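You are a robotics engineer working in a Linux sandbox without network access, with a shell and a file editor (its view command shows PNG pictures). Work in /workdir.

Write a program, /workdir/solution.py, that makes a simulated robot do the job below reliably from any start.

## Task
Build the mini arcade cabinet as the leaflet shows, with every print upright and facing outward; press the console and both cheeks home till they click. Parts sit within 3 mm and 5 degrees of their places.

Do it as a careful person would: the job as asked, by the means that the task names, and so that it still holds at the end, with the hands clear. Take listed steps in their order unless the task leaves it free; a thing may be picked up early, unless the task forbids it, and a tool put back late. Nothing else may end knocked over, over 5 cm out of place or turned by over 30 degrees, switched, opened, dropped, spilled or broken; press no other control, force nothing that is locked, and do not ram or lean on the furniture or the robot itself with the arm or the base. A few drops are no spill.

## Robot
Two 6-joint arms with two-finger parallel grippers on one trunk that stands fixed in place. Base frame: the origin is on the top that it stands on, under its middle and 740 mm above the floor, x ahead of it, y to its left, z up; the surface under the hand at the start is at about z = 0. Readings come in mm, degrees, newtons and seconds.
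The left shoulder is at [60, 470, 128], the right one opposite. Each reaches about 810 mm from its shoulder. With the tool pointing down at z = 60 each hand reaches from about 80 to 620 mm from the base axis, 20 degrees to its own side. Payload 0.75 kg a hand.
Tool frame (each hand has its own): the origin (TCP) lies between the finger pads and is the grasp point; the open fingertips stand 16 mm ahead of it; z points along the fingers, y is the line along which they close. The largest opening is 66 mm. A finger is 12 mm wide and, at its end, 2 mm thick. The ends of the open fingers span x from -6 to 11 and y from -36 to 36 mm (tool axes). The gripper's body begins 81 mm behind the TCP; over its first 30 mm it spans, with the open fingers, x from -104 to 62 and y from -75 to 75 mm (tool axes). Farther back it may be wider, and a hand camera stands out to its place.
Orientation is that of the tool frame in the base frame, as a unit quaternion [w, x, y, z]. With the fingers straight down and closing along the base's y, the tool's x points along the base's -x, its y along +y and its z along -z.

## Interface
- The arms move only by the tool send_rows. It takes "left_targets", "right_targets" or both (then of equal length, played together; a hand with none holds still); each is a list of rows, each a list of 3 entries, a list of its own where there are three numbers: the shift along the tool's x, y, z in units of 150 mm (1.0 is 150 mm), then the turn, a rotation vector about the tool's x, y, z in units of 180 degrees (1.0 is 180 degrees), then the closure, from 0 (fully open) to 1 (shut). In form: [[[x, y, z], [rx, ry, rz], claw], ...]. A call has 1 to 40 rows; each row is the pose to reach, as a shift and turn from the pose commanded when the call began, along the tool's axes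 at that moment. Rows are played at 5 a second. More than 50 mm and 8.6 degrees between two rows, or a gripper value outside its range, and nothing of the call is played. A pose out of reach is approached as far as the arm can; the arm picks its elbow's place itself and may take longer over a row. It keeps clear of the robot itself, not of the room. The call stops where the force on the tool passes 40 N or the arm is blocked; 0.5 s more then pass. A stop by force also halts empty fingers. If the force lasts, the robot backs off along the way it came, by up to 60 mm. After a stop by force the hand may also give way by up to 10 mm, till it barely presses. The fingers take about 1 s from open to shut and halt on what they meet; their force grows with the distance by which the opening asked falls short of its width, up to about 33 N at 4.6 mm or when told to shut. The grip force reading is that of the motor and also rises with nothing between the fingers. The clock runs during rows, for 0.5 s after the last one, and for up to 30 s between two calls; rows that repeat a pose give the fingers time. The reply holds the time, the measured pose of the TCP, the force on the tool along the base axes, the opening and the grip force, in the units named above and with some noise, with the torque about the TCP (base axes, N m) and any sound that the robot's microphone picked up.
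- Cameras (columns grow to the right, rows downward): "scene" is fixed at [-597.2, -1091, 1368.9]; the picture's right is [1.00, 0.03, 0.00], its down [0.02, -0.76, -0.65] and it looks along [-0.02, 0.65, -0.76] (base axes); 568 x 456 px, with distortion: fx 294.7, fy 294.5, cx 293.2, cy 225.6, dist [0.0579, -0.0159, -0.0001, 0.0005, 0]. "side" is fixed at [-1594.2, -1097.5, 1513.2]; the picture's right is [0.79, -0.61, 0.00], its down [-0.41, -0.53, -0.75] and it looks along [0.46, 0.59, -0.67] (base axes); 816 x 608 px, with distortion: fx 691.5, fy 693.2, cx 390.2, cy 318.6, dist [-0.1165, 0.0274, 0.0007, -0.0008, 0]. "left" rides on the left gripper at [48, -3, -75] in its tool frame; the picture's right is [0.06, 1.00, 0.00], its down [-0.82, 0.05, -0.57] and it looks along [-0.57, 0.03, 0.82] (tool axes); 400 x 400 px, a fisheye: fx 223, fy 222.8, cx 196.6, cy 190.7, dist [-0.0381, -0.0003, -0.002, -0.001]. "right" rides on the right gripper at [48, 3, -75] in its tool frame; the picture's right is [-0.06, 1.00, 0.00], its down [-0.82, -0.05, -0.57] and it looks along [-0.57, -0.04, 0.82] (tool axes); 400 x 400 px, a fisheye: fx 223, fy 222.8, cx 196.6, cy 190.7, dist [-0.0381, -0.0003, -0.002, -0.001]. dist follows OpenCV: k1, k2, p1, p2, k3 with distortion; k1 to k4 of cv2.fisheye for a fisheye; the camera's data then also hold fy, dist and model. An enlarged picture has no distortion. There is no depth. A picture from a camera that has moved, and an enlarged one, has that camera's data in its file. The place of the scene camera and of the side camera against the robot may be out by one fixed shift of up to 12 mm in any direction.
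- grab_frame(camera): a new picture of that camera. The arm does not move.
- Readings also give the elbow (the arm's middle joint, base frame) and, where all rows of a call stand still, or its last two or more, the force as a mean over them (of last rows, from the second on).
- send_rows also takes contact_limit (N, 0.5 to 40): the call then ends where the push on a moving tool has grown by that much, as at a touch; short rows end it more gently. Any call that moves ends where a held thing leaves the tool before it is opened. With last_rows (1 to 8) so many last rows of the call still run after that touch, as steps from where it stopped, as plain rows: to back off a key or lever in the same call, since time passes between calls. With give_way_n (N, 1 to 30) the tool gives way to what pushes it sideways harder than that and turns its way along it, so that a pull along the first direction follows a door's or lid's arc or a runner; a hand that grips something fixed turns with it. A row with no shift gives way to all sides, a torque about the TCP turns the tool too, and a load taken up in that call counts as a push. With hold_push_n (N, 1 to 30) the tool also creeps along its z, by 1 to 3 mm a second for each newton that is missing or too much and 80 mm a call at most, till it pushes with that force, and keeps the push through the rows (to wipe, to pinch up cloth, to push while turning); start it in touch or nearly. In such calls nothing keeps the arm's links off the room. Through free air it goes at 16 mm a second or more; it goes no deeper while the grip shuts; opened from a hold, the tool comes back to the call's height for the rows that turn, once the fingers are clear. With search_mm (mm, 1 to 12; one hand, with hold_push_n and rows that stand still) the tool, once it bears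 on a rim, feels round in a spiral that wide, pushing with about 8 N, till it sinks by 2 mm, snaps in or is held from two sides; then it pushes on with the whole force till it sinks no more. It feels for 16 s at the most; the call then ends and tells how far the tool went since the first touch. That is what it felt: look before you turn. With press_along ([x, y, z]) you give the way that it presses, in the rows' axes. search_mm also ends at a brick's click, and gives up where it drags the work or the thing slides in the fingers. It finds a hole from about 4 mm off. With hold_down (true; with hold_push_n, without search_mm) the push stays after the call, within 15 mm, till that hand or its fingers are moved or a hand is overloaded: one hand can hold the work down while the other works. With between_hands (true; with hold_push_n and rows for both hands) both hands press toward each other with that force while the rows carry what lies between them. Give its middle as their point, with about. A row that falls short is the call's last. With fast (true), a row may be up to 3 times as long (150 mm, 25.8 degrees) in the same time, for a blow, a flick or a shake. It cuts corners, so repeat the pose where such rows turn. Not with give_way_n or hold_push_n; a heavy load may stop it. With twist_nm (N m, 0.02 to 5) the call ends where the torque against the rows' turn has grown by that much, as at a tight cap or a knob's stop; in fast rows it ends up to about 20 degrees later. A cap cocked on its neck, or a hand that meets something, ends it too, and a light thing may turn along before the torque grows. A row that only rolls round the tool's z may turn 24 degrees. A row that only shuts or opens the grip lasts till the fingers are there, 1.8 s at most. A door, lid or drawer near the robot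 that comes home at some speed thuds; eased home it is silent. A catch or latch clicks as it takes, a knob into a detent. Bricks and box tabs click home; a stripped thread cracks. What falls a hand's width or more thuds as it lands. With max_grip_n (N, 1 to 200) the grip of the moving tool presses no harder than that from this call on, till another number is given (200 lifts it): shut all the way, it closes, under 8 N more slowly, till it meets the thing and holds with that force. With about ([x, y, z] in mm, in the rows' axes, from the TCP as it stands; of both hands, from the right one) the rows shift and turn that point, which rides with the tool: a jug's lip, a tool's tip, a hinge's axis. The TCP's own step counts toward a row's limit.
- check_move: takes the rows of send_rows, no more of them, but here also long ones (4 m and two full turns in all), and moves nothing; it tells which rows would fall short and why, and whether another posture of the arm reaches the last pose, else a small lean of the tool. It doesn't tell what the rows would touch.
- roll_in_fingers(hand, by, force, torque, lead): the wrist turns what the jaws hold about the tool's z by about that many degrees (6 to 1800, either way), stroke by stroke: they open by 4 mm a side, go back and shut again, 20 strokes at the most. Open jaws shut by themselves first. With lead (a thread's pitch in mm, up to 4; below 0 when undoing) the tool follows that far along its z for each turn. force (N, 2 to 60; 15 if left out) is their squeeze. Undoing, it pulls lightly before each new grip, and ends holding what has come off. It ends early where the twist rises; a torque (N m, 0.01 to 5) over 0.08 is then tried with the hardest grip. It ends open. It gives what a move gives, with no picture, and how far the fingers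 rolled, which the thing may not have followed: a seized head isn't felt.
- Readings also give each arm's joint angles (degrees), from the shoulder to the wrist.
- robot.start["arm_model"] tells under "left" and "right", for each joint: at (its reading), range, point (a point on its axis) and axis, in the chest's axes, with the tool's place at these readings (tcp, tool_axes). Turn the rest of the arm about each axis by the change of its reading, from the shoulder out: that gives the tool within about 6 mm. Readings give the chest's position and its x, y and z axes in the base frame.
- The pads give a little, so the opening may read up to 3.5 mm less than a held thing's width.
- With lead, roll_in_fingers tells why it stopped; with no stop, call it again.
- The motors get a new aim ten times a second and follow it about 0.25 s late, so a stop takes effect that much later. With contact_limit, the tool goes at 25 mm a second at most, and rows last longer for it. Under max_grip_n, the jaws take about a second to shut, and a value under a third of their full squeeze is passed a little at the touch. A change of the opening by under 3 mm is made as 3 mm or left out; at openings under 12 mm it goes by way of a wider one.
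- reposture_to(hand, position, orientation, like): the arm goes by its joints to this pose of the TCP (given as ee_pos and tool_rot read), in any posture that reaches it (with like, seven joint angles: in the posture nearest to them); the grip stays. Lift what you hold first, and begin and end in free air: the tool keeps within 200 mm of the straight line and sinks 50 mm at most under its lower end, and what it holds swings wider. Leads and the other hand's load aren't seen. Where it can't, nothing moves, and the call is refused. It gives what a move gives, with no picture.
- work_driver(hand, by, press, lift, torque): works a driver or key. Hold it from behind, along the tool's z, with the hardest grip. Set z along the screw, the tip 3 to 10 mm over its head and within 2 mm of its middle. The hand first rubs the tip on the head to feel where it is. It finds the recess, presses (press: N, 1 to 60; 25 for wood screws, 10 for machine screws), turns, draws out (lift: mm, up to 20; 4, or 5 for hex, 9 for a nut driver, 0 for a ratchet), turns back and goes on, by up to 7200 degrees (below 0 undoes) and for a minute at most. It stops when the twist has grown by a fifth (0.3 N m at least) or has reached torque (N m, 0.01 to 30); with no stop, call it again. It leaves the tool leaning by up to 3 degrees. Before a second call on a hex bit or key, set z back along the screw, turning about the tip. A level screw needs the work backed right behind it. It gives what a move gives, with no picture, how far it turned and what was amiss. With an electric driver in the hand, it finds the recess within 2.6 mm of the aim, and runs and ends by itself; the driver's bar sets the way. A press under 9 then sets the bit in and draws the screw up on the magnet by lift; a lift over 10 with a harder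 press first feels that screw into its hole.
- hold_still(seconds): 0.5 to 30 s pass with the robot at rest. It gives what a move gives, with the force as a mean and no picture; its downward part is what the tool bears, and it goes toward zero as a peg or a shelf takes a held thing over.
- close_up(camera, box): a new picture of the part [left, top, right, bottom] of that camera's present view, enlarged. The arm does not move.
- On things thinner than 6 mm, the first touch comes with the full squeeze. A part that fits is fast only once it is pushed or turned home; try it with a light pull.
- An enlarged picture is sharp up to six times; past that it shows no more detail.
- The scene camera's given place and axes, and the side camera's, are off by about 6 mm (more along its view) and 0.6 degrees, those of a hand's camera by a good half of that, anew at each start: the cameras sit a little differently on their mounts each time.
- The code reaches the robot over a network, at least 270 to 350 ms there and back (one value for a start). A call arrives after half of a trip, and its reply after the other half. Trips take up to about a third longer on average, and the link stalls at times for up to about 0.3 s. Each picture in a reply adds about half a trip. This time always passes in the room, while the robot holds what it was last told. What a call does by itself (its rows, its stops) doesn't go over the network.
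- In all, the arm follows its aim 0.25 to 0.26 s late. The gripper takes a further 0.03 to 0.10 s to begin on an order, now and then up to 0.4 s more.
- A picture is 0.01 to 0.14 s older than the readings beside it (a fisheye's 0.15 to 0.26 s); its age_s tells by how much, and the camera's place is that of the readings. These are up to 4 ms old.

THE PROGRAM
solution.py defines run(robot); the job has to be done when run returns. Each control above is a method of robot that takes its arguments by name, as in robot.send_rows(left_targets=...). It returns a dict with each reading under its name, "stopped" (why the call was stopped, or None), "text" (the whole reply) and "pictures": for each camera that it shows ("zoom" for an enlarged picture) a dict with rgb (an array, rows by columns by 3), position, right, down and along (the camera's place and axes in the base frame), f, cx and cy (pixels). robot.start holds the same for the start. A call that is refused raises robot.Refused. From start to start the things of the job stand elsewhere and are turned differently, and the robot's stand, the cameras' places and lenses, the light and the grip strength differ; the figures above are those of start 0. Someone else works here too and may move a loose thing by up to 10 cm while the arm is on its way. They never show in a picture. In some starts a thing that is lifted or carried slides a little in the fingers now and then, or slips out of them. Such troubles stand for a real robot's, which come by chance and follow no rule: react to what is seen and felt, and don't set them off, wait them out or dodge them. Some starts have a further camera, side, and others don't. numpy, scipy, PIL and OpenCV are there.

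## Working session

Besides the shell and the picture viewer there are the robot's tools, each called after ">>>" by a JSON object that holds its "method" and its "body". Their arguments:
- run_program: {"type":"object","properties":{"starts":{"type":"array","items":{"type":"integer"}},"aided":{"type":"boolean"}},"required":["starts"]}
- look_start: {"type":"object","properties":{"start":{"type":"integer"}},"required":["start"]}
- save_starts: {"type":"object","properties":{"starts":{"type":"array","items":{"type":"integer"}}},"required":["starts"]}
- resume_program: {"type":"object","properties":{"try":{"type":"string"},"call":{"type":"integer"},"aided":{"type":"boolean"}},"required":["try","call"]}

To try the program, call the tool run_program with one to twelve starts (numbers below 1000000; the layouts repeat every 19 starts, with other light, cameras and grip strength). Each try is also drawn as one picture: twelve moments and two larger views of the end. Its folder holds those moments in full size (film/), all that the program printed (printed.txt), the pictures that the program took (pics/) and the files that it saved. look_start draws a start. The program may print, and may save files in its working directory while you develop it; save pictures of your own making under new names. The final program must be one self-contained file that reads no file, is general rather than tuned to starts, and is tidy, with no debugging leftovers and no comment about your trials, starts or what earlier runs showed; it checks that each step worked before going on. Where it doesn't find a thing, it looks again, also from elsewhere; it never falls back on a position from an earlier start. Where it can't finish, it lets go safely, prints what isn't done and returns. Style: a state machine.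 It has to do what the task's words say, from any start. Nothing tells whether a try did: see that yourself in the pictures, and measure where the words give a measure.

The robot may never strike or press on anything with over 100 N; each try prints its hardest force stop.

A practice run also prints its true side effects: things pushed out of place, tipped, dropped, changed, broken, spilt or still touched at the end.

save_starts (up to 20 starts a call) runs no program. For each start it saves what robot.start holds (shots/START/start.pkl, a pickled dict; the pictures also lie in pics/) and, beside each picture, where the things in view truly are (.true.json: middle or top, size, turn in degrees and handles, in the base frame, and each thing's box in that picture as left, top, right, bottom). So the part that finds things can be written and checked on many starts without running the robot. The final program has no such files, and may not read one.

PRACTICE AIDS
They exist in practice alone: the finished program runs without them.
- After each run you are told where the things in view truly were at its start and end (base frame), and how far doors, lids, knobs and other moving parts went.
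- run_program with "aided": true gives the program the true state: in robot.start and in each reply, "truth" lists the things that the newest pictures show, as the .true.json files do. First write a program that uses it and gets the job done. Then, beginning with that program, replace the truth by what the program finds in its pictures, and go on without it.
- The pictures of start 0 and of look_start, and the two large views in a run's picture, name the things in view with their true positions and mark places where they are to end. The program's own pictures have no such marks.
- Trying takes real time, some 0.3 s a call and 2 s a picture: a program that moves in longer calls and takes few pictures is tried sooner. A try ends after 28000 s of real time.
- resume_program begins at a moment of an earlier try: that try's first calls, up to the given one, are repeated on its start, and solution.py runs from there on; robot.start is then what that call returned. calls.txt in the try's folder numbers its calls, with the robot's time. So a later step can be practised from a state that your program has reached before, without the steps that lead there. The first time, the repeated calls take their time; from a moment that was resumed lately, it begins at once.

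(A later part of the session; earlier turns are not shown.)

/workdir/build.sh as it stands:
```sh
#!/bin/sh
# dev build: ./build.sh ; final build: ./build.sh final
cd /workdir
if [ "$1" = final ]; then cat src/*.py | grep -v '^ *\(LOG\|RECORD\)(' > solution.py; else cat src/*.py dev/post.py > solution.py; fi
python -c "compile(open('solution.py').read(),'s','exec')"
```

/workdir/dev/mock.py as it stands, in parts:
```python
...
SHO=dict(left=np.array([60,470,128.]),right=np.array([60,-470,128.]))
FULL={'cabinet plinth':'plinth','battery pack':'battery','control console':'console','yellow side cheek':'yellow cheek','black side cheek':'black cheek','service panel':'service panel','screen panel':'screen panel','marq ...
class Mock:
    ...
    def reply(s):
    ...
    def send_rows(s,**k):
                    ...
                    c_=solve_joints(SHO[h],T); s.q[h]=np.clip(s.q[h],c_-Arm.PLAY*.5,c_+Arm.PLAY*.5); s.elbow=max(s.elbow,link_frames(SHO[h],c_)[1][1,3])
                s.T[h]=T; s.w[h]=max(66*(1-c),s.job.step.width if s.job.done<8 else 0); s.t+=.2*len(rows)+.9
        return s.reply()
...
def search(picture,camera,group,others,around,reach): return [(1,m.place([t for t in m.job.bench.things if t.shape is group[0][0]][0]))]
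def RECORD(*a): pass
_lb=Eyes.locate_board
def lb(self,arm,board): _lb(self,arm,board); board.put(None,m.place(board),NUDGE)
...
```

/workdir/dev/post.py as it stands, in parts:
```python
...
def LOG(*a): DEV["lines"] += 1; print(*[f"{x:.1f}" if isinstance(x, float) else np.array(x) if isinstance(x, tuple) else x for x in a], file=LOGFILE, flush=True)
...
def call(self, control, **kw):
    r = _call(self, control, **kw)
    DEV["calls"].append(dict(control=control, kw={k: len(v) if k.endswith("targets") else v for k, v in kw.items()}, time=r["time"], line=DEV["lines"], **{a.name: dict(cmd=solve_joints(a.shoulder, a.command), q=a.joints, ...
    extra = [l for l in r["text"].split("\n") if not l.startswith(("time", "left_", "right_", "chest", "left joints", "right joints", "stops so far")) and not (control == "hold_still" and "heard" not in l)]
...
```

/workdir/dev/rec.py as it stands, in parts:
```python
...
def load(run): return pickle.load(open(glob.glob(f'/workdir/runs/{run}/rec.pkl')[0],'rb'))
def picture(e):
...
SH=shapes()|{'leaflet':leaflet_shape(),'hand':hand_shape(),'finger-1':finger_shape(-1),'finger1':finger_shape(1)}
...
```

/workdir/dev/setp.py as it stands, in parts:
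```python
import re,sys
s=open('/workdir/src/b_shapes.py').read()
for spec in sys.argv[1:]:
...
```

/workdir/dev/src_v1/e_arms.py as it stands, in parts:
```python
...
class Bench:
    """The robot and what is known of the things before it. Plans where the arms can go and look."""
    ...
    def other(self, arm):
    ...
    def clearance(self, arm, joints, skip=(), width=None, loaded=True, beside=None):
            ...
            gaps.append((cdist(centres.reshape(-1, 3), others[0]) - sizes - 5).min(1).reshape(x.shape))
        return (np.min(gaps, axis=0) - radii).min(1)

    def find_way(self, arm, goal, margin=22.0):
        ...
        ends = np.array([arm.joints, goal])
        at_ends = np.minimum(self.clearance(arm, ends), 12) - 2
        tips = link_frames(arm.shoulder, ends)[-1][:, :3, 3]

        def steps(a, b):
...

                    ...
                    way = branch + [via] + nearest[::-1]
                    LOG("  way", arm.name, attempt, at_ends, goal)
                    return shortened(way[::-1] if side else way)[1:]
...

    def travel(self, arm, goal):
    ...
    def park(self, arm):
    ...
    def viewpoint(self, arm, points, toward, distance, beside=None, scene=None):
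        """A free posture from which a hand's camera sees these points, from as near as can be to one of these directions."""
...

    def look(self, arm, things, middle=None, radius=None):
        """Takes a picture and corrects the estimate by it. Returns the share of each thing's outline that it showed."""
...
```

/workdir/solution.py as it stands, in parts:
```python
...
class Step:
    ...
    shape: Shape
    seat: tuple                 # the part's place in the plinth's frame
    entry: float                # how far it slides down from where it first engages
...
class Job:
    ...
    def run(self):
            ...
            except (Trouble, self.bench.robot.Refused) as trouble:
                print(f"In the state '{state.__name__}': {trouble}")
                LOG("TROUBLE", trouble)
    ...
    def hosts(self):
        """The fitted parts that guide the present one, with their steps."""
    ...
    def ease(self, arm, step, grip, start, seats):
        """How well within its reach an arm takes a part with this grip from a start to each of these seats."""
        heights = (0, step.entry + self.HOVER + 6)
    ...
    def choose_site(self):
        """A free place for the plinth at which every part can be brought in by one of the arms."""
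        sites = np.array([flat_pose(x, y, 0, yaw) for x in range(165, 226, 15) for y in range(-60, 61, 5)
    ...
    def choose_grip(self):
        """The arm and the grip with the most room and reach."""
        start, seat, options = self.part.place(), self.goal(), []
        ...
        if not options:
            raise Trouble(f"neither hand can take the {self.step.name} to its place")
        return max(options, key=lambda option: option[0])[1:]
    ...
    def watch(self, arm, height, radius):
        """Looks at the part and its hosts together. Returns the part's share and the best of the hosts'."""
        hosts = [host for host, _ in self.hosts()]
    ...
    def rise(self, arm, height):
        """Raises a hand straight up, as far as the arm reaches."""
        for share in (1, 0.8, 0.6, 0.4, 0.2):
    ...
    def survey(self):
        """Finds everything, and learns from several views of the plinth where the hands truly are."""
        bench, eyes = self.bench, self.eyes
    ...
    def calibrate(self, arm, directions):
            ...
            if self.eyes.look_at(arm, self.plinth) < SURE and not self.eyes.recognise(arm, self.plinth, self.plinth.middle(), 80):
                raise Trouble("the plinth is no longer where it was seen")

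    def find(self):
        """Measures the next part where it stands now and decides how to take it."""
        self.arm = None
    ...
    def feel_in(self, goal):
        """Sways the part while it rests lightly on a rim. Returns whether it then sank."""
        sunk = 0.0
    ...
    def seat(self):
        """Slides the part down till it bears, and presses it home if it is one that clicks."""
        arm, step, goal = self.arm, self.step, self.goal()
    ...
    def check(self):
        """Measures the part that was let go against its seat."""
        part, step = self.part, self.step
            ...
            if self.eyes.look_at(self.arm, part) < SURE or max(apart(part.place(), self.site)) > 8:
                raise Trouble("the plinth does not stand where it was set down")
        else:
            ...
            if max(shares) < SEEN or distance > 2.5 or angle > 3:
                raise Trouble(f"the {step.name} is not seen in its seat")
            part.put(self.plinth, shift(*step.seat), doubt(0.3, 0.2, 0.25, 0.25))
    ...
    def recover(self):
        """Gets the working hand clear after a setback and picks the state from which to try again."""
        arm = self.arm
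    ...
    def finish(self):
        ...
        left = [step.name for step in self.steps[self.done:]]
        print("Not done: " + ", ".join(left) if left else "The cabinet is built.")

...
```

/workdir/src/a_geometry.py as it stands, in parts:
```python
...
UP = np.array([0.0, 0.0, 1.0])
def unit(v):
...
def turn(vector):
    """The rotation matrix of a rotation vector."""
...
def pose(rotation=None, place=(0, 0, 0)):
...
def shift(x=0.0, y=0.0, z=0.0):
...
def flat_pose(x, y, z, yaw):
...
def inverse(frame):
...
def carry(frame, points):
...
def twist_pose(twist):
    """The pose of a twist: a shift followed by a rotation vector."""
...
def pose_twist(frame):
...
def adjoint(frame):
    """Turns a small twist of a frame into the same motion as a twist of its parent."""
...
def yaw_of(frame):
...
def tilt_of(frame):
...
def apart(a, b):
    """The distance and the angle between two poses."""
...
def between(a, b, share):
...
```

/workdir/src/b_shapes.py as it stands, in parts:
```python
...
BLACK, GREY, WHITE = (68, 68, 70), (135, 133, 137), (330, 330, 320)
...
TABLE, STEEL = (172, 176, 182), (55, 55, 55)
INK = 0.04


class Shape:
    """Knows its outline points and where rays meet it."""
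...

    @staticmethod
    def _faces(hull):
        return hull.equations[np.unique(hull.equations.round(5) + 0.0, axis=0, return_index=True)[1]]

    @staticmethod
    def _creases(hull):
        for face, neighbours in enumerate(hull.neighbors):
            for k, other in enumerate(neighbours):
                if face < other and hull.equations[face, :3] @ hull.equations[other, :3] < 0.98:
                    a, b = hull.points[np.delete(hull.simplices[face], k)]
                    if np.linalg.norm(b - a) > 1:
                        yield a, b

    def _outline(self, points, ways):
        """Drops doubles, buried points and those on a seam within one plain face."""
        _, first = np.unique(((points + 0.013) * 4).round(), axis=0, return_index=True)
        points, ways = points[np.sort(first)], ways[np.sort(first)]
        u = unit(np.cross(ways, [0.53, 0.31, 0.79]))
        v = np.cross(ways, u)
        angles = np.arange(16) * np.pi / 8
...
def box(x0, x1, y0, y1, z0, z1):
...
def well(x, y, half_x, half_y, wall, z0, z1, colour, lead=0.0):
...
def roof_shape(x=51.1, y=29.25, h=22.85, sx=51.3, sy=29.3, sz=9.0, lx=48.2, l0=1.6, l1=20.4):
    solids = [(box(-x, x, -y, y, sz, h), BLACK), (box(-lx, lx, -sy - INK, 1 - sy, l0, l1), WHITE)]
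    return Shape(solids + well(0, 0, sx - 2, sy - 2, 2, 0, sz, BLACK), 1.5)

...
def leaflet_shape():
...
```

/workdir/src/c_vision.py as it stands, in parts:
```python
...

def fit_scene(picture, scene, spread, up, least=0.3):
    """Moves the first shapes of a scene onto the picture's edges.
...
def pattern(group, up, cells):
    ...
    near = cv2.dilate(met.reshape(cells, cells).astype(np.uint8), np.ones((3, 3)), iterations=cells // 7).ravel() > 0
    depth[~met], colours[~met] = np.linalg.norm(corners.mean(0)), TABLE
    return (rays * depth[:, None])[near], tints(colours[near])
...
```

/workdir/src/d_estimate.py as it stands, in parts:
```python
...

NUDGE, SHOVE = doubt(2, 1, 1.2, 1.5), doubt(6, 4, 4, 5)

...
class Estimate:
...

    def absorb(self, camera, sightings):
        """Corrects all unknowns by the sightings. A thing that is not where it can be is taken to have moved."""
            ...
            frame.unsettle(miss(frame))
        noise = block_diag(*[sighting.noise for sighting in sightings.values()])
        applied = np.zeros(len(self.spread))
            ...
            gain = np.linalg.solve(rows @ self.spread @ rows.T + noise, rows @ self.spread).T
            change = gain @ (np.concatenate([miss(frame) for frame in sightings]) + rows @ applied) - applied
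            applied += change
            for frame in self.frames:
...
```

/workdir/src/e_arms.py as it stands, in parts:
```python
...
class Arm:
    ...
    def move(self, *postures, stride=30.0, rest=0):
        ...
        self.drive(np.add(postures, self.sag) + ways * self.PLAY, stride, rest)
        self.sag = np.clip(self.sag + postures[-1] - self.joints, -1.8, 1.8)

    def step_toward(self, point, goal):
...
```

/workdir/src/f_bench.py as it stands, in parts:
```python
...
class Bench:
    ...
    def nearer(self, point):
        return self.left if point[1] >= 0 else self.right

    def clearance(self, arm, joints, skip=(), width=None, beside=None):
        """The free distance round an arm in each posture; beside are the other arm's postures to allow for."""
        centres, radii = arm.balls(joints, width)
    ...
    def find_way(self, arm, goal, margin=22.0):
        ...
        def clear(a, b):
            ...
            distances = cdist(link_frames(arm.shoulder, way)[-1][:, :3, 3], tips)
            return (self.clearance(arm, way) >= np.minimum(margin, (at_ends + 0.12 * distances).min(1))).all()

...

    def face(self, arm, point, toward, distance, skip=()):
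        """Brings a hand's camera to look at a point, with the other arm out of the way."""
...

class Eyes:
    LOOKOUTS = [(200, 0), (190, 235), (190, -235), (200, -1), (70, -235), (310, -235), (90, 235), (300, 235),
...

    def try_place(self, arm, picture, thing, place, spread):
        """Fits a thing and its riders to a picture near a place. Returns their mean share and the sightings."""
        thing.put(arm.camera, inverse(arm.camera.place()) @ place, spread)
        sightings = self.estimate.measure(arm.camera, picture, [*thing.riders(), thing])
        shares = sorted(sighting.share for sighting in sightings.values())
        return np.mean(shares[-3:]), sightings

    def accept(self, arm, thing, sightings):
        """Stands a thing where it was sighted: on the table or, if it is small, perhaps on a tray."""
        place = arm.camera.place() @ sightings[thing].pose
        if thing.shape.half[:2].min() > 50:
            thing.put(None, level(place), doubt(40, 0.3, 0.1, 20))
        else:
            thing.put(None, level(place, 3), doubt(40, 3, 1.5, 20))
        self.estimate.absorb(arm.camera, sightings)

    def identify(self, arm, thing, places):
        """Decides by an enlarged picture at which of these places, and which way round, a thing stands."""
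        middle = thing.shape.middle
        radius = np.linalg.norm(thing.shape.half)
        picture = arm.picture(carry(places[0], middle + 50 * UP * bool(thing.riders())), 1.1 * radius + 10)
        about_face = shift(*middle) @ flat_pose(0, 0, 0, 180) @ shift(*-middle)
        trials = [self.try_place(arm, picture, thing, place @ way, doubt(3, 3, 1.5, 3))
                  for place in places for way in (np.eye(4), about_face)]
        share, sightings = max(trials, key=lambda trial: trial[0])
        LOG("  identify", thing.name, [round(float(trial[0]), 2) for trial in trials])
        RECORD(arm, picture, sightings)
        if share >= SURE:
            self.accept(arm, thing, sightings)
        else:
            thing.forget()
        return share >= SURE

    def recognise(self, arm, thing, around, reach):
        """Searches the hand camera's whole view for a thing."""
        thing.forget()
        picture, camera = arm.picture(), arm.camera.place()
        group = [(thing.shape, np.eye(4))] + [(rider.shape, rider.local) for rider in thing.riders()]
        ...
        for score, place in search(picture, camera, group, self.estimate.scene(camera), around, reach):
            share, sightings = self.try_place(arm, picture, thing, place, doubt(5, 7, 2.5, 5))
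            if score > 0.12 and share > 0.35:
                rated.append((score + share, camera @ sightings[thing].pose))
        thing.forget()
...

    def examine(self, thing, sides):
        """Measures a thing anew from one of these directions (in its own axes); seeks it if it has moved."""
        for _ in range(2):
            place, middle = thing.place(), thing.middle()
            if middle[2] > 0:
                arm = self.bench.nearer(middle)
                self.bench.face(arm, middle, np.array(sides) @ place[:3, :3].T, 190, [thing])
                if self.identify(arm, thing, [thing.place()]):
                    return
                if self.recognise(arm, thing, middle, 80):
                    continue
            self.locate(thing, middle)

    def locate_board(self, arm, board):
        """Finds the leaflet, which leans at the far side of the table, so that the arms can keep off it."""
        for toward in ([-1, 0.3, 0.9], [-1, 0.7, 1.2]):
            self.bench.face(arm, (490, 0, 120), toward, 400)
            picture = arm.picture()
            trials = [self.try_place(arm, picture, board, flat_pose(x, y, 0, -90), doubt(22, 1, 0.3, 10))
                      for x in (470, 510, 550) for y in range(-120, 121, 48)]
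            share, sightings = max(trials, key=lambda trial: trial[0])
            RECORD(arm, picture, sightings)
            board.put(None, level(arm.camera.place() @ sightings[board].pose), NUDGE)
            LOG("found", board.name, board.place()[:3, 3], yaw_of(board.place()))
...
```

View /workdir/v/a.png

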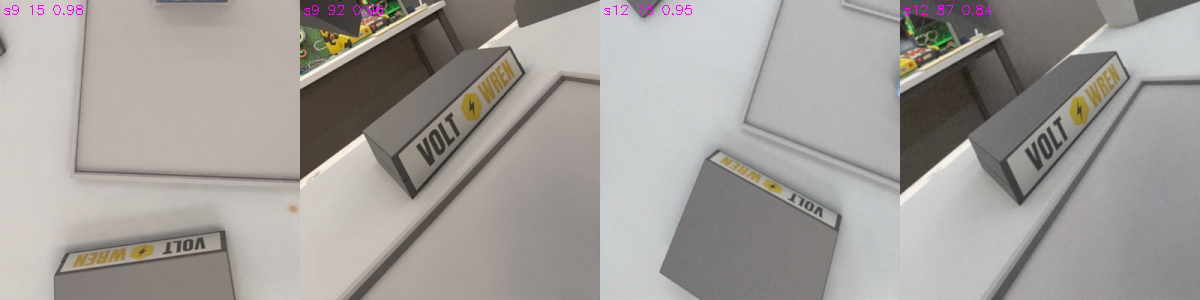

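```bash
cd /workdir && export OMP_NUM_THREADS=1; python - <<'E'
p='src/b_shapes.py'; s=open(p).read()
s=s.replace('INK = 0.04\n','LETTERING = (np.nan,) * 3\nINK = 0.04\n')
s=s.replace('''l0, l1), WHITE)]
    return Shape(solids + well(0, 0, sx''','''l0, l1), WHITE),
              (box(-44, 44, -sy - 2 * INK, 1 - sy, 3, 19), LETTERING, "plain")]
    return Shape(solids + well(0, 0, sx''')
open(p,'w').write(s)
p='src/c_vision.py'; s=open(p).read()
s=s.replace('''    depth[~met], colours[~met] = np.linalg.norm(corners.mean(0)), TABLE''','''    depth[~met], colours[np.isnan(colours[:, 0])] = np.linalg.norm(corners.mean(0)), TABLE''')
s=s.replace('''def fit_scene(''','''def stray_share(picture, scene, up):
    """The share of a scene's first shape that shows marks where it should be plain."""
    shape, frame = scene[0]
    pixels = np.clip(picture.project(carry(frame, shape.corners)), 0, picture.size - 1)
    pixels = np.stack(np.meshgrid(*np.linspace(pixels.min(0), pixels.max(0), 64).T), -1).reshape(-1, 2)
    rays = picture.rays(pixels)
    depth, colours = trace(scene[:1], rays, up)
    own = np.isfinite(colours[:, 0]) & (depth <= trace(scene[1:], rays, up)[0])
    seen, faces = tone(picture.sample(pixels[None])[0])[own], colours[own].sum(1)
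    strays = [abs(seen[faces == face] - np.median(seen[faces == face], axis=0)).max(1) > 0.35 for face in set(faces)]
    return np.concatenate(strays).mean() if strays else 1.0


def fit_scene(''')
open(p,'w').write(s)
E
cat > /tmp/ce3.py <<'E'
exec(open('/workdir/dev/rec.py').read().split("if __name__")[0])
import collections,re
D=collections.defaultdict(list)
for run in [x.split('/')[-1] for x in glob.glob('/workdir/runs/01[23]_start*')]:
    L=open(f'/workdir/runs/{run}/log.txt').read().split('STATE find 0',1)[1]
    for k in map(int,re.findall(r'identify.*\n  pic (\d+)',L)):
        e=load(run)[k]; p=picture(e); scene=[(SH[n],f) for n,f in e['scene']]
        if e['shares'][0]<.55: continue
        sh,f=scene[0]; s2=list(scene); s2[0]=(sh,f@shift(*sh.middle)@flat_pose(0,0,0,180)@shift(*-sh.middle))
        D[e['scene'][0][0]].append(f"{run[9:]}:{100*stray_share(p,scene,e['up']):.0f}/{100*stray_share(p,s2,e['up']):.0f}")
for n,v in D.items(): print(n,*v)
E
python /tmp/ce3.py
```

```text
plinth 12:13/17 12:14/17 14:10/12 14:15/19 10:12/17 2:15/21 7:17/22 4:12/19 18:15/23 3:11/15 1:13/20 8:17/22 8:18/26 8:17/21 6:11/13 9:15/22 13:13/17 0:13/18 17:14/18 11:12/15
battery 12:8/8 14:6/6 10:14/14 2:8/8 7:6/6 4:14/14 18:10/10 3:14/14 8:9/9 6:6/6 9:17/17 9:15/15 9:16/16 9:15/15 13:15/15 0:13/13 17:10/10 11:8/8
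console 12:9/31 14:9/33 10:9/33 2:8/32 7:7/32 4:9/35 18:9/30 3:9/38 6:10/34 9:8/28 13:8/31 0:10/34 17:9/35 11:9/32
yellow 12:13/64 14:8/55 10:7/52 2:11/51 7:8/60 4:10/61 18:11/50 3:9/53 6:9/53 9:7/57 13:10/57 0:11/53 17:9/60 11:9/59 11:26/19 11:26/19 11:27/19 11:0/0
black 12:22/50 14:21/53 10:24/77 2:8/54 7:21/37 4:22/44 18:23/45 3:21/48 6:32/52 9:31/47 0:26/52 17:24/48
service 12:5/14 14:4/15 10:6/15 2:6/14 7:4/15 4:4/13 18:6/16 3:5/15 6:5/15 9:6/15 0:5/16 17:6/16
screen 12:7/58 14:7/88 10:6/88 2:8/92 7:7/47 4:6/47 18:6/46 3:6/87 6:7/90 6:7/85 9:6/90
roof 12:30/8 14:41/6 10:2/3 2:2/2 7:2/2 4:36/6 4:6/32 4:6/33 4:6/33 4:7/33 4:7/33 4:7/33 4:7/33 18:2/3 3:3/4 6:3/3 9:37/9
```

```bash
cd /workdir && cp -r src dev/src_v2 && python - <<'E'
def sub(p,*pairs):
    s=open(p).read()
    for a,b in pairs:
        assert s.count(a)==1,(p,a,s.count(a))
        s=s.replace(a,b)
    open(p,'w').write(s)
open('/workdir/dev/sub.py','w').write('''def sub(p,*pairs):
    p=__import__('glob').glob('/workdir/src/'+p+'_*')[0] if len(p)==1 else p
    s=open(p).read()
    for a,b in pairs:
        if isinstance(a,tuple):
            i=s.index(a[0]); j=s.index(a[1],i+1) if a[1] else len(s); s=s[:i]+b+s[j:]; continue
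        assert s.count(a)==1,(p,a,s.count(a))
        s=s.replace(a,b)
    open(p,'w').write(s)
''')
exec(open('/workdir/dev/sub.py').read())
sub('d',
('NUDGE, SHOVE = doubt(2, 1, 1.2, 1.5), doubt(6, 4, 4, 5)','NUDGE, SHOVE = doubt(2, 1, 1.2, 1.5), doubt(6, 6, 3, 4)'),
(('    def absorb(','        noise = block_diag'),'''    @staticmethod
    def miss(camera, frame, sighting):
        return pose_twist(inverse(frame.place_in(camera)) @ sighting.pose) + sighting.beyond

    def surprises(self, camera, frame, sighting):
        """Whether a frame is sighted where it can only be if it has moved."""
        rows, miss = frame.gradient_in(camera), self.miss(camera, frame, sighting)
        return miss @ np.linalg.solve(rows @ self.spread @ rows.T + sighting.noise, miss) > 35

    def absorb(self, camera, sightings):
        """Corrects all unknowns by the sightings."""
        sightings = {frame: sighting for frame, sighting in sightings.items() if sighting.share >= SEEN}
        if not sightings:
            return
        for frame, sighting in sightings.items():
            if self.surprises(camera, frame, sighting):
                LOG("   surprise", getattr(frame, "name", "finger"), self.miss(camera, frame, sighting))
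                frame.unsettle(self.miss(camera, frame, sighting))
'''),
('''            change = gain @ (np.concatenate([miss(frame) for frame in sightings]) + rows @ applied) - applied
''','''            misses = np.concatenate([self.miss(camera, *entry) for entry in sightings.items()])
            change = gain @ (misses + rows @ applied) - applied
'''))
sub('e',
('''        self.sag = np.clip(self.sag + postures[-1] - self.joints, -1.8, 1.8)
''','''        lag = link_frames(self.shoulder, postures[-1])[-1][:2, 3] - self.reading[:2, 3]
        if self.push > 10 or np.linalg.norm(lag) > 15:
            raise Trouble(f"the {self.name} hand met something on its way")
        self.sag = np.clip(self.sag + postures[-1] - self.joints, -1.8, 1.8)
'''))
sub('f',
('''        return self.left if point[1] >= 0 else self.right
''','''        """The nearer one of the empty hands."""
        return min(self.arms, key=lambda arm: (bool(arm.load), abs(arm.shoulder[1] - point[1])))
'''),
('''    def clearance(self, arm, joints, skip=(), width=None, beside=None):
        """The free distance round an arm in each posture; beside are the other arm's postures to allow for."""''',
'''    def gaps(self, arm, joints, skip=(), width=None, beside=None):
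        """An arm's distance from each obstacle in each posture; beside are the other arm's postures to allow for."""'''),
('''        return (np.min(gaps, axis=0) - radii).min(1)
''','''        return (np.array(gaps) - radii).min(2)

    def clearance(self, *arguments, **options):
        return self.gaps(*arguments, **options).min(0)
'''),
('at_ends = np.minimum(self.clearance(arm, ends), 12) - 2','at_ends = np.minimum(self.gaps(arm, ends), 14)[:, None] - 2'),
('(self.clearance(arm, way) >= np.minimum(margin, (at_ends + 0.12 * distances).min(1))).all()','(self.gaps(arm, way) >= np.minimum(margin, (at_ends + 0.12 * distances).min(2))).all()'),
('attempt, at_ends, goal)','attempt, at_ends.min(0)[0], goal)'),
(('    def look(self','    def try_place'),'''    def look(self, arm, things, middle=None, radius=None, loose=()):
        """Takes a picture and corrects the estimate by it. Returns the share of each thing's outline in it.

        Only the loose things are sought farther off, and believed if they are found to have moved.
        """
        estimate, picture = self.estimate, arm.picture(middle, radius)
        sightings = estimate.measure(arm.camera, picture, things)
        for thing in loose:
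            if sightings[thing].share < 0.8:
                wider = estimate.measure(arm.camera, picture, [thing], SHOVE)[thing]
                if wider.share > max(sightings[thing].share + 0.08, SURE):
                    sightings[thing] = wider
        RECORD(arm, picture, sightings)
        believed = {thing: sighting for thing, sighting in sightings.items()
                    if (thing in loose and sighting.share >= SURE) or not estimate.surprises(arm.camera, thing, sighting)}
        LOG("   ignored", [getattr(thing, "name", "finger") for thing in things if thing not in believed]) if len(believed) < len(things) else 0
        estimate.absorb(arm.camera, believed)
        return [believed[thing].share if thing in believed else 0.0 for thing in things]

    def look_at(self, arm, thing):
        """Looks at a thing together with what it stands in. Returns the share of each."""
        group = [thing.parent, thing] if isinstance(thing.parent, Thing) else [thing]
        return self.look(arm, group, thing.middle(), 1.15 * np.linalg.norm(thing.shape.half) + 5, group[:1])

'''),
(('    def try_place','    def recognise'),'''    def try_place(self, arm, picture, thing, place, spread):
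        """Fits a thing and its riders to a picture near a place."""
        thing.put(arm.camera, inverse(arm.camera.place()) @ place, spread)
        group = [*thing.riders(), thing]
        sightings = self.estimate.measure(arm.camera, picture, group)
        share = np.mean(sorted(sighting.share for sighting in sightings.values())[-3:])
        scene = self.estimate.scene(arm.camera.place(), group[::-1])
        scene[:len(group)] = [(one.shape, sightings[one].pose) for one in group[::-1]]
        return Trial(share - stray_share(picture, scene, arm.camera.place()[2, :3]), share, sightings)

    def accept(self, arm, thing, sightings):
        """Puts a thing where it was sighted. A broad one that looks level stands flat on the table."""
        place = arm.camera.place() @ sightings[thing].pose
        if thing.shape.half[:2].min() > 50 and (tilt_of(place) < 2.5 or self.bench.unknown_height):
            thing.put(None, level(place), doubt(40, 0.3, 0.1, 20))
        else:
            thing.put(None, place, doubt(40, 40, 20, 20))
        self.estimate.absorb(arm.camera, sightings)

    def identify(self, arm, thing, places):
        """Decides by an enlarged picture at which of these places, and which way round, a thing stands."""
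        middle = thing.shape.middle
        radius = np.linalg.norm(thing.shape.half)
        picture = arm.picture(carry(places[0], middle + 50 * UP * bool(thing.riders())), 1.1 * radius + 10)
        about_face = shift(*middle) @ flat_pose(0, 0, 0, 180) @ shift(*-middle)
        trials = [self.try_place(arm, picture, thing, place @ way, doubt(3, 3, 1.5, 3))
                  for place in places for way in (np.eye(4), about_face)]
        best = max(trials, key=lambda trial: trial.merit)
        LOG("  identify", thing.name, [f"{trial.share:.2f}/{trial.merit:.2f}" for trial in trials])
        RECORD(arm, picture, best.sightings)
        if best.share < SURE:
            thing.forget()
            return False
        self.accept(arm, thing, best.sightings)
        return True

'''),
('''            share, sightings = self.try_place(arm, picture, thing, place, doubt(5, 7, 2.5, 5))
            if score > 0.12 and share > 0.35:
                rated.append((score + share, camera @ sightings[thing].pose))''','''            trial = self.try_place(arm, picture, thing, place, doubt(5, 7, 2.5, 5))
            if score > 0.12 and trial.share > 0.35:
                rated.append((score + trial.share, camera @ trial.sightings[thing].pose))'''),
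(('    def examine','    def locate_board'),'''    def examine(self, thing, sides):
        """Measures a thing anew from one of these directions (in its own axes); seeks it if it has moved."""
        for _ in range(3):
            place, middle, holder = thing.place(), thing.middle(), thing.parent
            if middle[2] < -100:
                self.locate(thing, middle)
                continue
            arm = self.bench.nearer(middle)
            self.bench.face(arm, middle, np.array(sides) @ place[:3, :3].T, 190, [thing])
            if holder:
                holder_share, share = self.look_at(arm, thing)
                if share >= SURE:
                    return
                if holder_share >= SURE:
                    thing.put(None, place, SHOVE)
                else:
                    self.locate(holder, middle)
            elif self.identify(arm, thing, [thing.place()]):
                return
            elif not self.recognise(arm, thing, middle, 80):
                self.locate(thing, middle)

'''),
('share, sightings = max(trials, key=lambda trial: trial[0])\n            RECORD','_, share, sightings = max(trials, key=lambda trial: trial.share)\n            RECORD'),
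('class Eyes:','Trial = namedtuple("Trial", "merit share sightings")\n\n\nclass Eyes:'),
('''    def face(self''','''    def pin_place(self, arm, board, near):
        """A free tool pose in which an arm's shut fingers stand on a tray, as near to a point as can be."""
        count, room = 6000, board.shape.half[:2] - 12
        spots = carry(board.place(), np.c_[self.rng.uniform(-room, room, (count, 2)), np.full(count, 5)])
        angles = self.rng.uniform((-180, 130, -180), 180, (count, 3))
        tools = np.tile(np.eye(4), (count, 1, 1))
        tools[:, :3, :3], tools[:, :3, 3] = Rotation.from_euler("ZYZ", angles, degrees=True).as_matrix(), spots
        tools = tools @ inverse(FINGERTIPS)
        low, high = (arm.joints_for(shift(z=height) @ tools) for height in (12, 40))
        costs = np.linalg.norm(spots - near, axis=1) + abs(low[:, 3]) - angles[:, 1]
        for k in np.argsort(costs):
            if within_range(np.array([low[k], high[k]]), 4).all() and self.clearance(arm, [low[k], high[k]], [board]).min() > 10:
                LOG("  pin", spots[k], angles[k], low[k])
                return tools[k]
        raise Trouble(f"the {arm.name} hand cannot reach the {board.name}")

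    def face(self'''))
E
cat > src/g_job.py <<'E'
# --------------------------------------------------------------------------
# The steps of the leaflet.
# --------------------------------------------------------------------------

X, Y, Z = range(3)
Pinch = namedtuple("Pinch", "point axis width leans", defaults=[(0,)])
Grip = namedtuple("Grip", "tool width cost")


@dataclass
class Step:
    name: str
    shape: Shape
    seat: tuple              # the part's place in the plinth's frame
    entry: float             # how far it slides down from where it first engages
    pinches: list            # where the fingertips can take it, the best first
    shows: list              # the directions from which it is best seen
    clicks: bool = False
    on_cheeks: bool = False  # whether the cheeks guide it instead of the plinth
    stored: tuple = None     # its place in the rack

    def grips(self):
        """The tool poses, in the part's frame, in which a hand can hold it."""
        for rank, pinch in enumerate(self.pinches):
            for yaw in (0, 180):
                for lean in pinch.leans:
                    facing = turn([0, 0, yaw + 90 * (pinch.axis == X)]) @ turn([0, 180 + lean, 0])
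                    yield Grip(pose(facing, pinch.point) @ inverse(FINGERTIPS), pinch.width, 6 * rank + 0.3 * abs(lean))


def leaflet_steps():
    leans = (0, 5, -5, 9, -9, 13, -13, 17, -17)
    above = [(x, y, 1.2) for x in (-0.3, 0.3) for y in (-1, 1)]
    corners = [(x, y, 0.9) for x in (-1, 1) for y in (-0.9, 0.9)]
    cheeks = [Step(name, cheek_shape(side), (45 * side, 0, 9.7), 10.3, [Pinch((-2 * side, 9, 105), X, 10)], corners,
                   clicks=True, stored=(42 * side, 45, 5)) for name, side in (("yellow cheek", -1), ("black cheek", 1))]
    return [
        Step("plinth", plinth_shape(), (0, 0, 0), 0, [Pinch((0, 24, 21), Y, 21.6)], above),
        Step("battery", battery_shape(), (0, 24, 19.7), 7.3, [Pinch((0, 0, 14), Y, 16), Pinch((0, 0, 15), X, 52, leans)],
             corners),
        Step("console", console_shape(), (0, -20, 19.7), 10.3, [Pinch((0, 0, 22), Y, 44, leans)], corners, clicks=True),
        *cheeks,
        Step("service panel", service_shape(), (0, 40, 19.7), 140, [Pinch((0, 0, 98), Y, 4, leans)],
             [(0.6, 1, 0.7), (-0.6, 1, 0.7)], on_cheeks=True, stored=(0, -28, 5)),
        Step("screen panel", screen_shape(), (0, 9, 70.7), 89, [Pinch((0, 0, 60), Y, 4, leans)],
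             [(0.6, -1, 0.9), (-0.6, -1, 0.9)], on_cheeks=True, stored=(0, -72, 5)),
        Step("roof", roof_shape(), (0, 20, 150.7), 9, [Pinch((0, 0, 4), Y, 58.6, leans)],
             [(x, y, 0.5) for x in (-0.6, 0.6) for y in (-1, 1)], on_cheeks=True)]


class Berth:
    """Where a part is to be put: its pose in each thing that guides it there, or under None in the base frame."""

    def __init__(self, places, entry=0.0, aside=0.0):
        self.places, self.entry, self.aside = places, entry, aside
        self.hosts = [host for host in places if host]

    def at(self, height=0.0):
        poses = [host.place() @ place if host else place for host, place in self.places.items()]
        return between(poses[0], poses[-1], 0.5) @ shift(z=height)

    def over(self, height):
        """A pose above the mouth, the farther to the free side the higher it is."""
        return self.at(self.entry + height) @ shift(x=self.aside * np.interp(height, [0, 12, 20], [0, 1.5, 13]))


# --------------------------------------------------------------------------
# The state machine. Each state is a method that returns the next state.
# --------------------------------------------------------------------------


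class Job:
    HOVER = 24.0
    MOST_SETBACKS = 8
    SLIP = np.diag(np.square([1.2, 0.2, 1.2, 1.0, 1.5, 0.4]))

    def __init__(self, robot):
        self.bench = Bench(robot)
        self.eyes = Eyes(self.bench)
        self.steps = leaflet_steps()
        self.leaflet = self.bench.add("leaflet", leaflet_shape())
        self.rack, self.tray = self.bench.add("rack", rack_shape()), self.bench.add("tray", tray_shape())
        self.parts = [self.bench.add(step.name, step.shape) for step in self.steps]
        self.plinth = self.parts[0]
        self.done = self.setbacks = self.misses = 0
        self.arm = self.grip = self.berth = self.origin = None

    @property
    def step(self):
        return self.steps[self.done]

    @property
    def part(self):
        return self.parts[self.done]

    @property
    def watcher(self):
        return self.bench.other(self.arm)

    def run(self):
        state = self.survey
        while state:
            LOG("STATE", state.__name__, self.done, self.bench.reply["time"])
            try:
                state = state()
            except (Trouble, self.bench.robot.Refused) as trouble:
                print(f"In the state '{state.__name__}': {trouble}")
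                LOG("TROUBLE", trouble)
                self.setbacks += 1
                state = self.recover if self.setbacks < self.MOST_SETBACKS + 3 else self.finish

    # Choices.

    def ease(self, arm, step, grip, start, seats):
        """How well within its reach an arm takes a part with this grip from a start to each of these seats."""
        places = [start, shift(z=45) @ start, seats, shift(z=step.entry + self.HOVER) @ seats]
        ease = 15.0
        for joints in (arm.joints_for(place @ grip.tool) for place in places):
            room = np.minimum(joints - JOINT_RANGES[:, 0], JOINT_RANGES[:, 1] - joints).min(-1)
            ease = np.minimum(ease, np.minimum(room, np.interp(joints[..., 1], [-30, -11, -7], [1, 5, 15])))
        return ease

    def choose_site(self):
        """A free place for the plinth at which every part can be brought in by one of the arms."""
        sites = np.array([flat_pose(x, y, 0, yaw) for x in range(165, 226, 15) for y in range(-60, 61, 5)
                          for yaw in (-104, -95, -85, -76)])
        ease = [np.max([self.ease(arm, step, grip, part.place(), sites @ shift(*step.seat)) - grip.cost / 3
                        for arm in self.bench.arms for grip in step.grips()], axis=0)
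                for part, step in zip(self.parts, self.steps)]
        others = [thing for thing in self.bench.things if thing is not self.plinth]
        theirs = np.vstack([carry(thing.place(), thing.shape.corners) for thing in others])
        own = np.array([carry(site, self.plinth.shape.corners) for site in sites])
        gap = np.min([thing.shape.distance(thing.place(), own).min(1) for thing in others]
                     + [[self.plinth.shape.distance(site, theirs).min() for site in sites]], axis=0)
        merit = (np.interp(ease, [-50, 1, 7, 14], [-500, 0, 12, 16]).sum(0) + np.interp(gap, [-50, 7, 20], [-500, 7, 11])
                 - 0.1 * abs(sites[:, 0, 3] - 195) + 0.1 * np.array([yaw_of(site) for site in sites]))
        LOG("site", sites[merit.argmax()][:2, 3], yaw_of(sites[merit.argmax()]), np.array(ease)[:, merit.argmax()], gap[merit.argmax()])
        return sites[merit.argmax()]

    def choose_berth(self):
        step = self.step
        if self.part is self.plinth:
            return Berth({None: self.choose_site()})
        guides = [k for k, other in enumerate(self.steps) if other.seat[X]] if step.on_cheeks else [0]
        places = {self.parts[k]: shift(*np.subtract(step.seat, self.steps[k].seat)) for k in guides}
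        return Berth(places, step.entry, np.sign(step.seat[X]))

    def choose_grip(self):
        """The arm and the grip with the most room and reach."""
        start, seat, options = self.part.place(), self.berth.at(), []
        for arm in self.bench.arms:
            for grip in self.step.grips():
                ease = self.ease(arm, self.step, grip, start, seat)
                postures = arm.joints_for(np.array([start, shift(z=45) @ start, seat]) @ grip.tool)
                rooms = self.bench.clearance(arm, postures, [self.part, self.plinth, self.tray, self.rack],
                                             min(grip.width + 14, WIDEST), beside=[])
                if ease > 0:
                    merit = np.interp(rooms, [-50, 4, 12], [-200, 8, 12]).sum() + ease - grip.cost
                    options.append((merit - 0.02 * abs(postures[:, 5]).max(), arm, grip, ease, rooms))
        if not options:
            raise Trouble(f"neither hand can take the {self.step.name} to its place")
        LOG("  option", *[(o[1].name, o[2].width, o[2].cost, round(o[3]), o[4].round().tolist()).__repr__() for o in [max(options, key=lambda option: option[0])]])
        return max(options, key=lambda option: option[0])[1:3]

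    # What the states share.

    def offset(self, height=0.0):
        """Where the part is against a height over its berth, as a twist."""
        return pose_twist(inverse(self.berth.at(height)) @ self.part.place())

    def engaged(self):
        """Whether the part is in the mouth of its berth."""
        offset = self.offset(self.berth.entry)
        return np.hypot(*offset[:2]) < 5 and offset[2] < -3 and np.linalg.norm(offset[3:]) < 10

    def holding(self):
        return self.arm is not None and self.arm.load is not None and self.arm.width > 1.2

    def allow_slip(self):
        """Checks that the part is still held, and allows that it has slid or swung between the fingertips."""
        if not self.holding():
            raise Trouble(f"the {self.step.name} has left the fingers")
        lever = adjoint(inverse(self.part.local) @ FINGERTIPS)
        self.part.loosen(lever @ self.SLIP @ lever.T)

    def watch(self, arm, height, radius):
        """Looks at the part and its hosts together. Returns the part's share and the best of the hosts'."""
        things = [*self.berth.hosts, self.part]
        *shares, own = self.eyes.look(arm, things, self.berth.at(height)[:3, 3], radius, () if arm.load else things)
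        LOG("  off", self.offset(self.berth.entry), pose_twist(self.grip.tool @ self.part.local) if self.arm.load else self.offset())
        return own, max(shares)

    def rise(self, arm, height):
        """Raises a hand straight up, as far as the arm reaches."""
        for share in (1, 0.8, 0.6, 0.4, 0.2):
            tool = shift(z=share * height) @ arm.tool.place()
            if within_range(arm.joints_for(tool)):
                return arm.slide(tool, 6 if arm.load else 9)

    def feel_in(self, goal):
        """Sways the part while it rests lightly on a rim. Returns whether it then sank."""
        sunk = 0.0
        for x, y in ((1.3, 0), (-1.3, 0), (0, 2), (0, -2), (2.6, 0), (-2.6, 0), (0, 0)):
            for _ in range(3):
                sunk += self.arm.steer(self.part.local, goal @ shift(x, y), 0.1)
                if sunk > 2.5:
                    return True
        return False

    def pinch_frame(self):
        """The frame between the fingertips at the chosen grip, with z along the way out of it."""
        tips = self.part.place() @ self.grip.tool @ FINGERTIPS
        across = unit(np.cross(tips[:3, Y], UP))
        return pose(np.c_[across, tips[:3, Y], np.cross(across, tips[:3, Y])], tips[:3, 3])

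    def pinch_depth(self):
        """How far the part stands out above the fingertips."""
        return carry(inverse(self.pinch_frame()) @ self.part.place(), self.part.shape.corners)[:, Z].max()

    # The states.

    def survey(self):
        """Finds everything, and learns from several views of the plinth where the hands truly are."""
        bench, eyes = self.bench, self.eyes
        for arm in bench.arms:
            arm.fix_command()
        for part, step in zip(self.parts, self.steps):
            if step.stored:
                part.put(self.rack, shift(*step.stored), doubt(0.7, 0.3, 1.5, 1))
        eyes.locate(self.plinth, (200, 0))
        eyes.locate(self.rack, (200, 200))
        bench.unknown_height = 50.0
        self.calibrate(bench.left, [(0, 0.3, 1), (-0.7, 0.7, 1)])
        eyes.locate_board(bench.left, self.leaflet)
        self.calibrate(bench.left, [(1, 0.5, 1)])
        self.calibrate(bench.right, [(0, -0.3, 1), (1, -0.5, 1), (-0.7, -0.7, 1)])
        for part, step in zip(self.parts[1:], self.steps[1:]):
            if not step.stored:
                eyes.locate(part, (200, -200))
        eyes.locate(self.tray, (200, -200))
        bench.unknown_height = 0.0
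        return self.find

    def calibrate(self, arm, directions):
        eyes, plinth = self.eyes, self.plinth
        for toward in directions:
            self.bench.face(arm, plinth.middle(), toward, 200, [plinth])
            if toward[X] == 0:
                eyes.look(arm, arm.fingers, carry(arm.tool.place(), (0, 0, 2)), 50)
                eyes.look(arm, [plinth], loose=[plinth])
            if max(eyes.look_at(arm, plinth)) < SURE and not eyes.recognise(arm, plinth, plinth.middle(), 80):
                raise Trouble("the plinth is no longer where it was seen")

    def find(self):
        """Measures the next part where it stands now and decides how to take it."""
        self.arm = None
        self.rack.loosen(doubt(2, 0, 0, 1))
        self.part.loosen(doubt(0.3, 0, 1, 0.5))
        self.eyes.examine(self.part, self.step.shows)
        self.berth = self.choose_berth()
        self.arm, self.grip = self.choose_grip()
        return self.grasp

    def grasp(self):
        arm, part, grip, name = self.arm, self.part, self.grip, self.step.name
        point, depth = inverse(part.place() @ grip.tool) @ self.pinch_frame(), self.pinch_depth()
        self.bench.park(self.watcher)
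        self.bench.travel(arm, arm.joints_for(self.pinch_frame() @ shift(z=depth + 40) @ inverse(point)))
        if max(self.eyes.look_at(arm, part)) < SEEN:
            raise Trouble(f"the {name} is no longer where it was seen")
        arm.opening = min(grip.width + 14, WIDEST)
        arm.slide(self.pinch_frame() @ shift(z=depth + 12) @ inverse(point))
        share, target = max(self.eyes.look_at(arm, part)), self.pinch_frame()
        if share < 0.35 or np.hypot(*arm.offset(point, target)[:2]) > 12:
            raise Trouble(f"the {name} is no longer under the hand")
        arm.settle(point, target @ shift(z=depth + 10), across=2, height=5, angle=1.2)
        if not arm.lower(point, target, 0.8, 5) and arm.offset(point, target)[Z] > 3:
            raise Trouble(f"the fingers met something on their way round the {name}")
        arm.set_jaws(0)
        askew = pose_twist(inverse(FINGERTIPS) @ part.place_in(arm.tool) @ grip.tool @ FINGERTIPS)
        LOG("gripped", name, arm.width, self.bench.reply[arm.name + "_grip_force"], askew)
        if abs(arm.width - grip.width) > 3:
            arm.set_jaws(max(arm.width, grip.width) + 10)
            raise Trouble(f"the fingers did not close squarely on the {name}")
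        self.origin, arm.load = part.place(), part
        part.put(arm.tool, FINGERTIPS @ twist_pose(askew * [1, 0, 1, 1, 1, 0]) @ inverse(grip.tool @ FINGERTIPS), 0)
        self.misses = self.bench.clicks = 0
        self.allow_slip()
        return self.seat if self.engaged() else self.lift

    def lift(self):
        """Lifts the part, and checks that the tray or the rack that it stood on stays behind."""
        self.rise(self.arm, 35)
        self.allow_slip()
        for board in (self.tray, self.rack):
            if board.shape.distance(board.place(), self.origin[:3, 3]) < 3:
                board.loosen(doubt(1.5, 0, 0, 1))
                share = self.eyes.look(self.arm, [board], self.origin[:3, 3], 130)[0]
                LOG("lifted", board.name, share * 100, self.arm.push)
                if share < 0.35:
                    self.pull_free(board)
        return self.carry_over

    def pull_free(self, board):
        """Sets the part down again, and lifts it while the other hand holds the board under it down."""
        arm, helper = self.arm, self.watcher
        arm.lower(self.part.local, self.origin, 1, 5)
        helper.set_jaws(0)
        tool = self.bench.pin_place(helper, board, self.origin[:3, 3])
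        spot = shift(*carry(tool, FINGERTIPS[:3, 3]))
        self.bench.travel(helper, helper.joints_for(shift(z=35) @ tool))
        helper.lower(inverse(tool) @ spot, spot, -15, 4)
        helper.send([shift(z=-8) @ helper.command])
        LOG("pinned", helper.push)
        for _ in range(7):
            arm.send([shift(z=7) @ arm.command])
            LOG("   pull", self.part.place()[:3, 3], arm.push, helper.tool.place()[:3, 3], helper.push)
        self.rise(helper, 50)
        helper.set_jaws(WIDEST)
        self.bench.park(helper)

    def carry_over(self):
        """Brings the part over its berth."""
        arm, berth = self.arm, self.berth
        self.allow_slip()
        postures = [arm.joints_for(berth.over(self.HOVER + more) @ inverse(self.part.local)) for more in (16, 8, 0, -6)]
        self.bench.travel(arm, next((posture for posture in postures if within_range(posture, 3)), postures[-1]))
        return self.align if berth.hosts else self.seat

    def align(self):
        """Looks at the part and its berth with both cameras, and lines them up."""
        bench, arm, berth, shape = self.bench, self.arm, self.berth, self.step.shape
        self.eyes.look(arm, berth.hosts, berth.at(berth.entry)[:3, 3], 90, berth.hosts)
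        foot = carry(berth.over(3), shape.corners[shape.corners[:, Z] < 0.1])
        scene = [(frame.shape, frame.place()) for frame in [*bench.things, arm.tool, *arm.fingers]]
        toward = np.array(self.step.shows) @ berth.at()[:3, :3].T + bench.rng.normal(size=3) * 0.4 * bool(self.misses)
        beside = [arm.joints, arm.joints_for(berth.at() @ inverse(self.part.local))]
        bench.travel(self.watcher, bench.viewpoint(self.watcher, foot, toward, 185, beside, scene))
        self.allow_slip()
        own, host = self.watch(self.watcher, berth.entry + 15 + 0.5 * shape.half[Z], 85 + 0.5 * shape.half[Z])
        if min(own, host) < SEEN:
            raise Trouble(f"the {(self.part if own < host else berth.hosts[0]).name} is not seen where it should be")
        arm.settle(self.part.local, berth.over(20), across=4, height=5, angle=1.5)
        arm.settle(self.part.local, berth.over(12), across=2, height=3, angle=0.7)
        self.allow_slip()
        self.watch(self.watcher, berth.entry + 10, 70)
        self.watch(arm, berth.entry + 5, 70)
        return self.enter

    def enter(self):
        """Eases the part into the mouth of its berth and checks by eye that it is in."""
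        arm, mouth = self.arm, self.berth.over(0)
        if not arm.lower(self.part.local, mouth, -5, 1.3) and self.feel_in(mouth):
            arm.lower(self.part.local, mouth, -5, 1.3)
        self.allow_slip()
        self.plinth.loosen(doubt(0.7, 0, 0, 0.4))
        self.watch(self.watcher, self.berth.entry + 10, 70)
        if not self.engaged():
            raise Trouble(f"the {self.step.name} stands on the rim of its seat")
        return self.seat

    def seat(self):
        """Slides the part down till it bears, and presses it home if it is one that clicks."""
        arm, step, goal = self.arm, self.step, self.berth.at()
        for _ in range(3):
            if arm.lower(self.part.local, goal, 4, 5):
                arm.lower(self.part.local, goal, -10, 1.5)
            if self.offset()[Z] < 3 or not self.berth.hosts or not self.feel_in(goal):
                break
        self.allow_slip()
        if step.clicks and self.plinth in self.berth.hosts:
            arm.press(FINGERTIPS, lambda: self.bench.clicks)
        return self.release

    def release(self):
        arm, part = self.arm, self.part
        part.put(None, part.place(), NUDGE)
        arm.load = None
        arm.send([shift(z=3) @ arm.command])
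        arm.set_jaws(self.grip.width + 10)
        self.rise(arm, self.pinch_depth() + 30)
        arm.set_jaws(WIDEST)
        return self.check

    def check(self):
        """Measures the part that was let go against its seat."""
        part, step = self.part, self.step
        self.plinth.put(None, level(self.plinth.place()), doubt(2, 0.3, 0.1, 1.5))
        if part is self.plinth:
            if max(self.eyes.look_at(self.arm, part)) < SURE or max(apart(part.place(), self.berth.at())) > 8:
                raise Trouble("the plinth does not stand where it was set down")
        else:
            part.put(self.plinth, part.place_in(self.plinth), doubt(2, 3, 1.5, 1.5))
            shares = [self.watch(arm, max(step.entry - 20, 25), 90)[0] for arm in (self.watcher, self.arm)]
            distance, angle = apart(part.place(), self.berth.at())
            LOG("placed", step.name, self.offset(), pose_twist(inverse(shift(*step.seat)) @ part.local), np.array(shares) * 100)
            part.put(None, part.place(), NUDGE)
            if max(shares) < SEEN or distance > 2.5 or angle > 3:
                raise Trouble(f"the {step.name} is not seen in its seat")
            if step.clicks and not self.bench.clicks:
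                raise Trouble(f"the {step.name} has not clicked")
            part.put(self.plinth, shift(*step.seat), doubt(0.3, 0.2, 0.25, 0.25))
        self.done, self.setbacks, self.arm = self.done + 1, 0, None
        return self.find if self.done < len(self.steps) else self.finish

    def recover(self):
        """Gets the working hand clear after a setback and picks the state from which to try again."""
        arm = self.arm
        if self.bench.unknown_height:
            return self.survey
        if self.holding():
            if self.engaged():
                return self.seat
            self.misses += 1
            self.rise(arm, np.clip(self.HOVER - self.offset(self.berth.entry)[Z], 5, 35))
            if self.misses % 2 == 0 and self.berth.hosts:
                self.eyes.examine(self.plinth, self.steps[0].shows)
                self.bench.park(self.watcher)
            return self.carry_over
        if arm:
            if arm.load:
                self.part.put(None, level(self.part.place(), 3), SHOVE)
                arm.load = None
            self.rise(arm, 50)
            arm.set_jaws(WIDEST)
        return self.find

    def finish(self):
        """Takes the hands clear and tells what is not done."""
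        for arm in self.bench.arms:
            with suppress(Trouble, self.bench.robot.Refused):
                self.bench.park(arm)
        left = [step.name for step in self.steps[self.done:]]
        print("Not done: " + ", ".join(left) if left else "The cabinet is built.")


def run(robot):
    Job(robot).run()
E
python - <<'E'
exec(open('/workdir/dev/sub.py').read())
sub('/workdir/dev/mock.py',("s.job.step.width if s.job.done<8 else 0","s.job.grip.width if s.job.grip and s.job.arm and s.job.arm.name==h else 0"),("def RECORD(*a): pass","def RECORD(*a): pass\ndef stray_share(*a): return 0"))
E
export OMP_NUM_THREADS=1 OPENBLAS_NUM_THREADS=1; ./build.sh; (python dev/mock.py 19 21 23 27 28 & python dev/mock.py 29 30 31 32 35; wait)
```

```text
19 done 1 468 88 311 12 475 ['site [195.0   5.0] -76.0 [15.0 15.0 15.0 15.0 13.9 12.7 14.5 15.0] 22.8', "In the state 'check': the battery is not seen in its seat", "In the state 'check': the battery is not seen in its seat"]
29 done 1 478 88 313 12 491 ['site [195.0   0.0] -76.0 [15.0 15.0 15.0 15.0 10.6 13.3 14.1 15.0] 11.9', "In the state 'check': the battery is not seen in its seat", "In the state 'check': the battery is not seen in its seat"]
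21 done 1 472 88 313 12 471 ['site [195.0  40.0] -76.0 [15.0 15.0 15.0  4.9 15.0  4.5  8.1 13.7] 36.5', "In the state 'check': the battery is not seen in its seat", "In the state 'check': the battery is not seen in its seat"]
30 done 1 476 88 311 12 474 ['site [165.0  10.0] -76.0 [15.0 15.0 15.0 15.0 15.0 13.2 14.5 14.6] 35.5', "In the state 'check': the battery is not seen in its seat", "In the state 'check': the battery is not seen in its seat"]
23 done 1 464 88 312 11 480 ['site [195.0  30.0] -76.0 [15.0 15.0 15.0 15.0 15.0  9.4 15.0 14.1] 37.7', "In the state 'check': the battery is not seen in its seat", "In the state 'check': the battery is not seen in its seat"]
31 done 1 460 88 310 11 478 ['site [195.0   5.0] -76.0 [15.0  8.2 15.0 15.0 13.1 13.7 14.5 15.0] 19.8', "In the state 'check': the battery is not seen in its seat", "In the state 'check': the battery is not seen in its seat"]
27 done 1 473 88 313 12 478 ['site [195.0  20.0] -76.0 [15.0 13.0 14.6 15.0 15.0 14.0 14.5  9.6] 25.5', "In the state 'check': the battery is not seen in its seat", "In the state 'check': the battery is not seen in its seat"]
32 done 1 452 88 311 12 477 ['site [195.0   5.0] -85.0 [15.0 15.0 15.0 15.0 14.0 10.4 14.5 15.0] 19.2', "In the state 'check': the battery is not seen in its seat", "In the state 'check': the battery is not seen in its seat"]
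28 done 1 485 88 312 12 476 ['site [195.0   5.0] -76.0 [15.0 15.0 15.0 15.0 13.9 13.7 14.5 15.0] 17.5', "In the state 'check': the battery is not seen in its seat", "In the state 'check': the battery is not seen in its seat"]
35 done 1 465 88 312 12 478 ['site [195.0   5.0] -85.0 [15.0 15.0 15.0 15.0 13.7 13.3 14.5 15.0] 21.0', "In the state 'check': the battery is not seen in its seat", "In the state 'check': the battery is not seen in its seat"]
```

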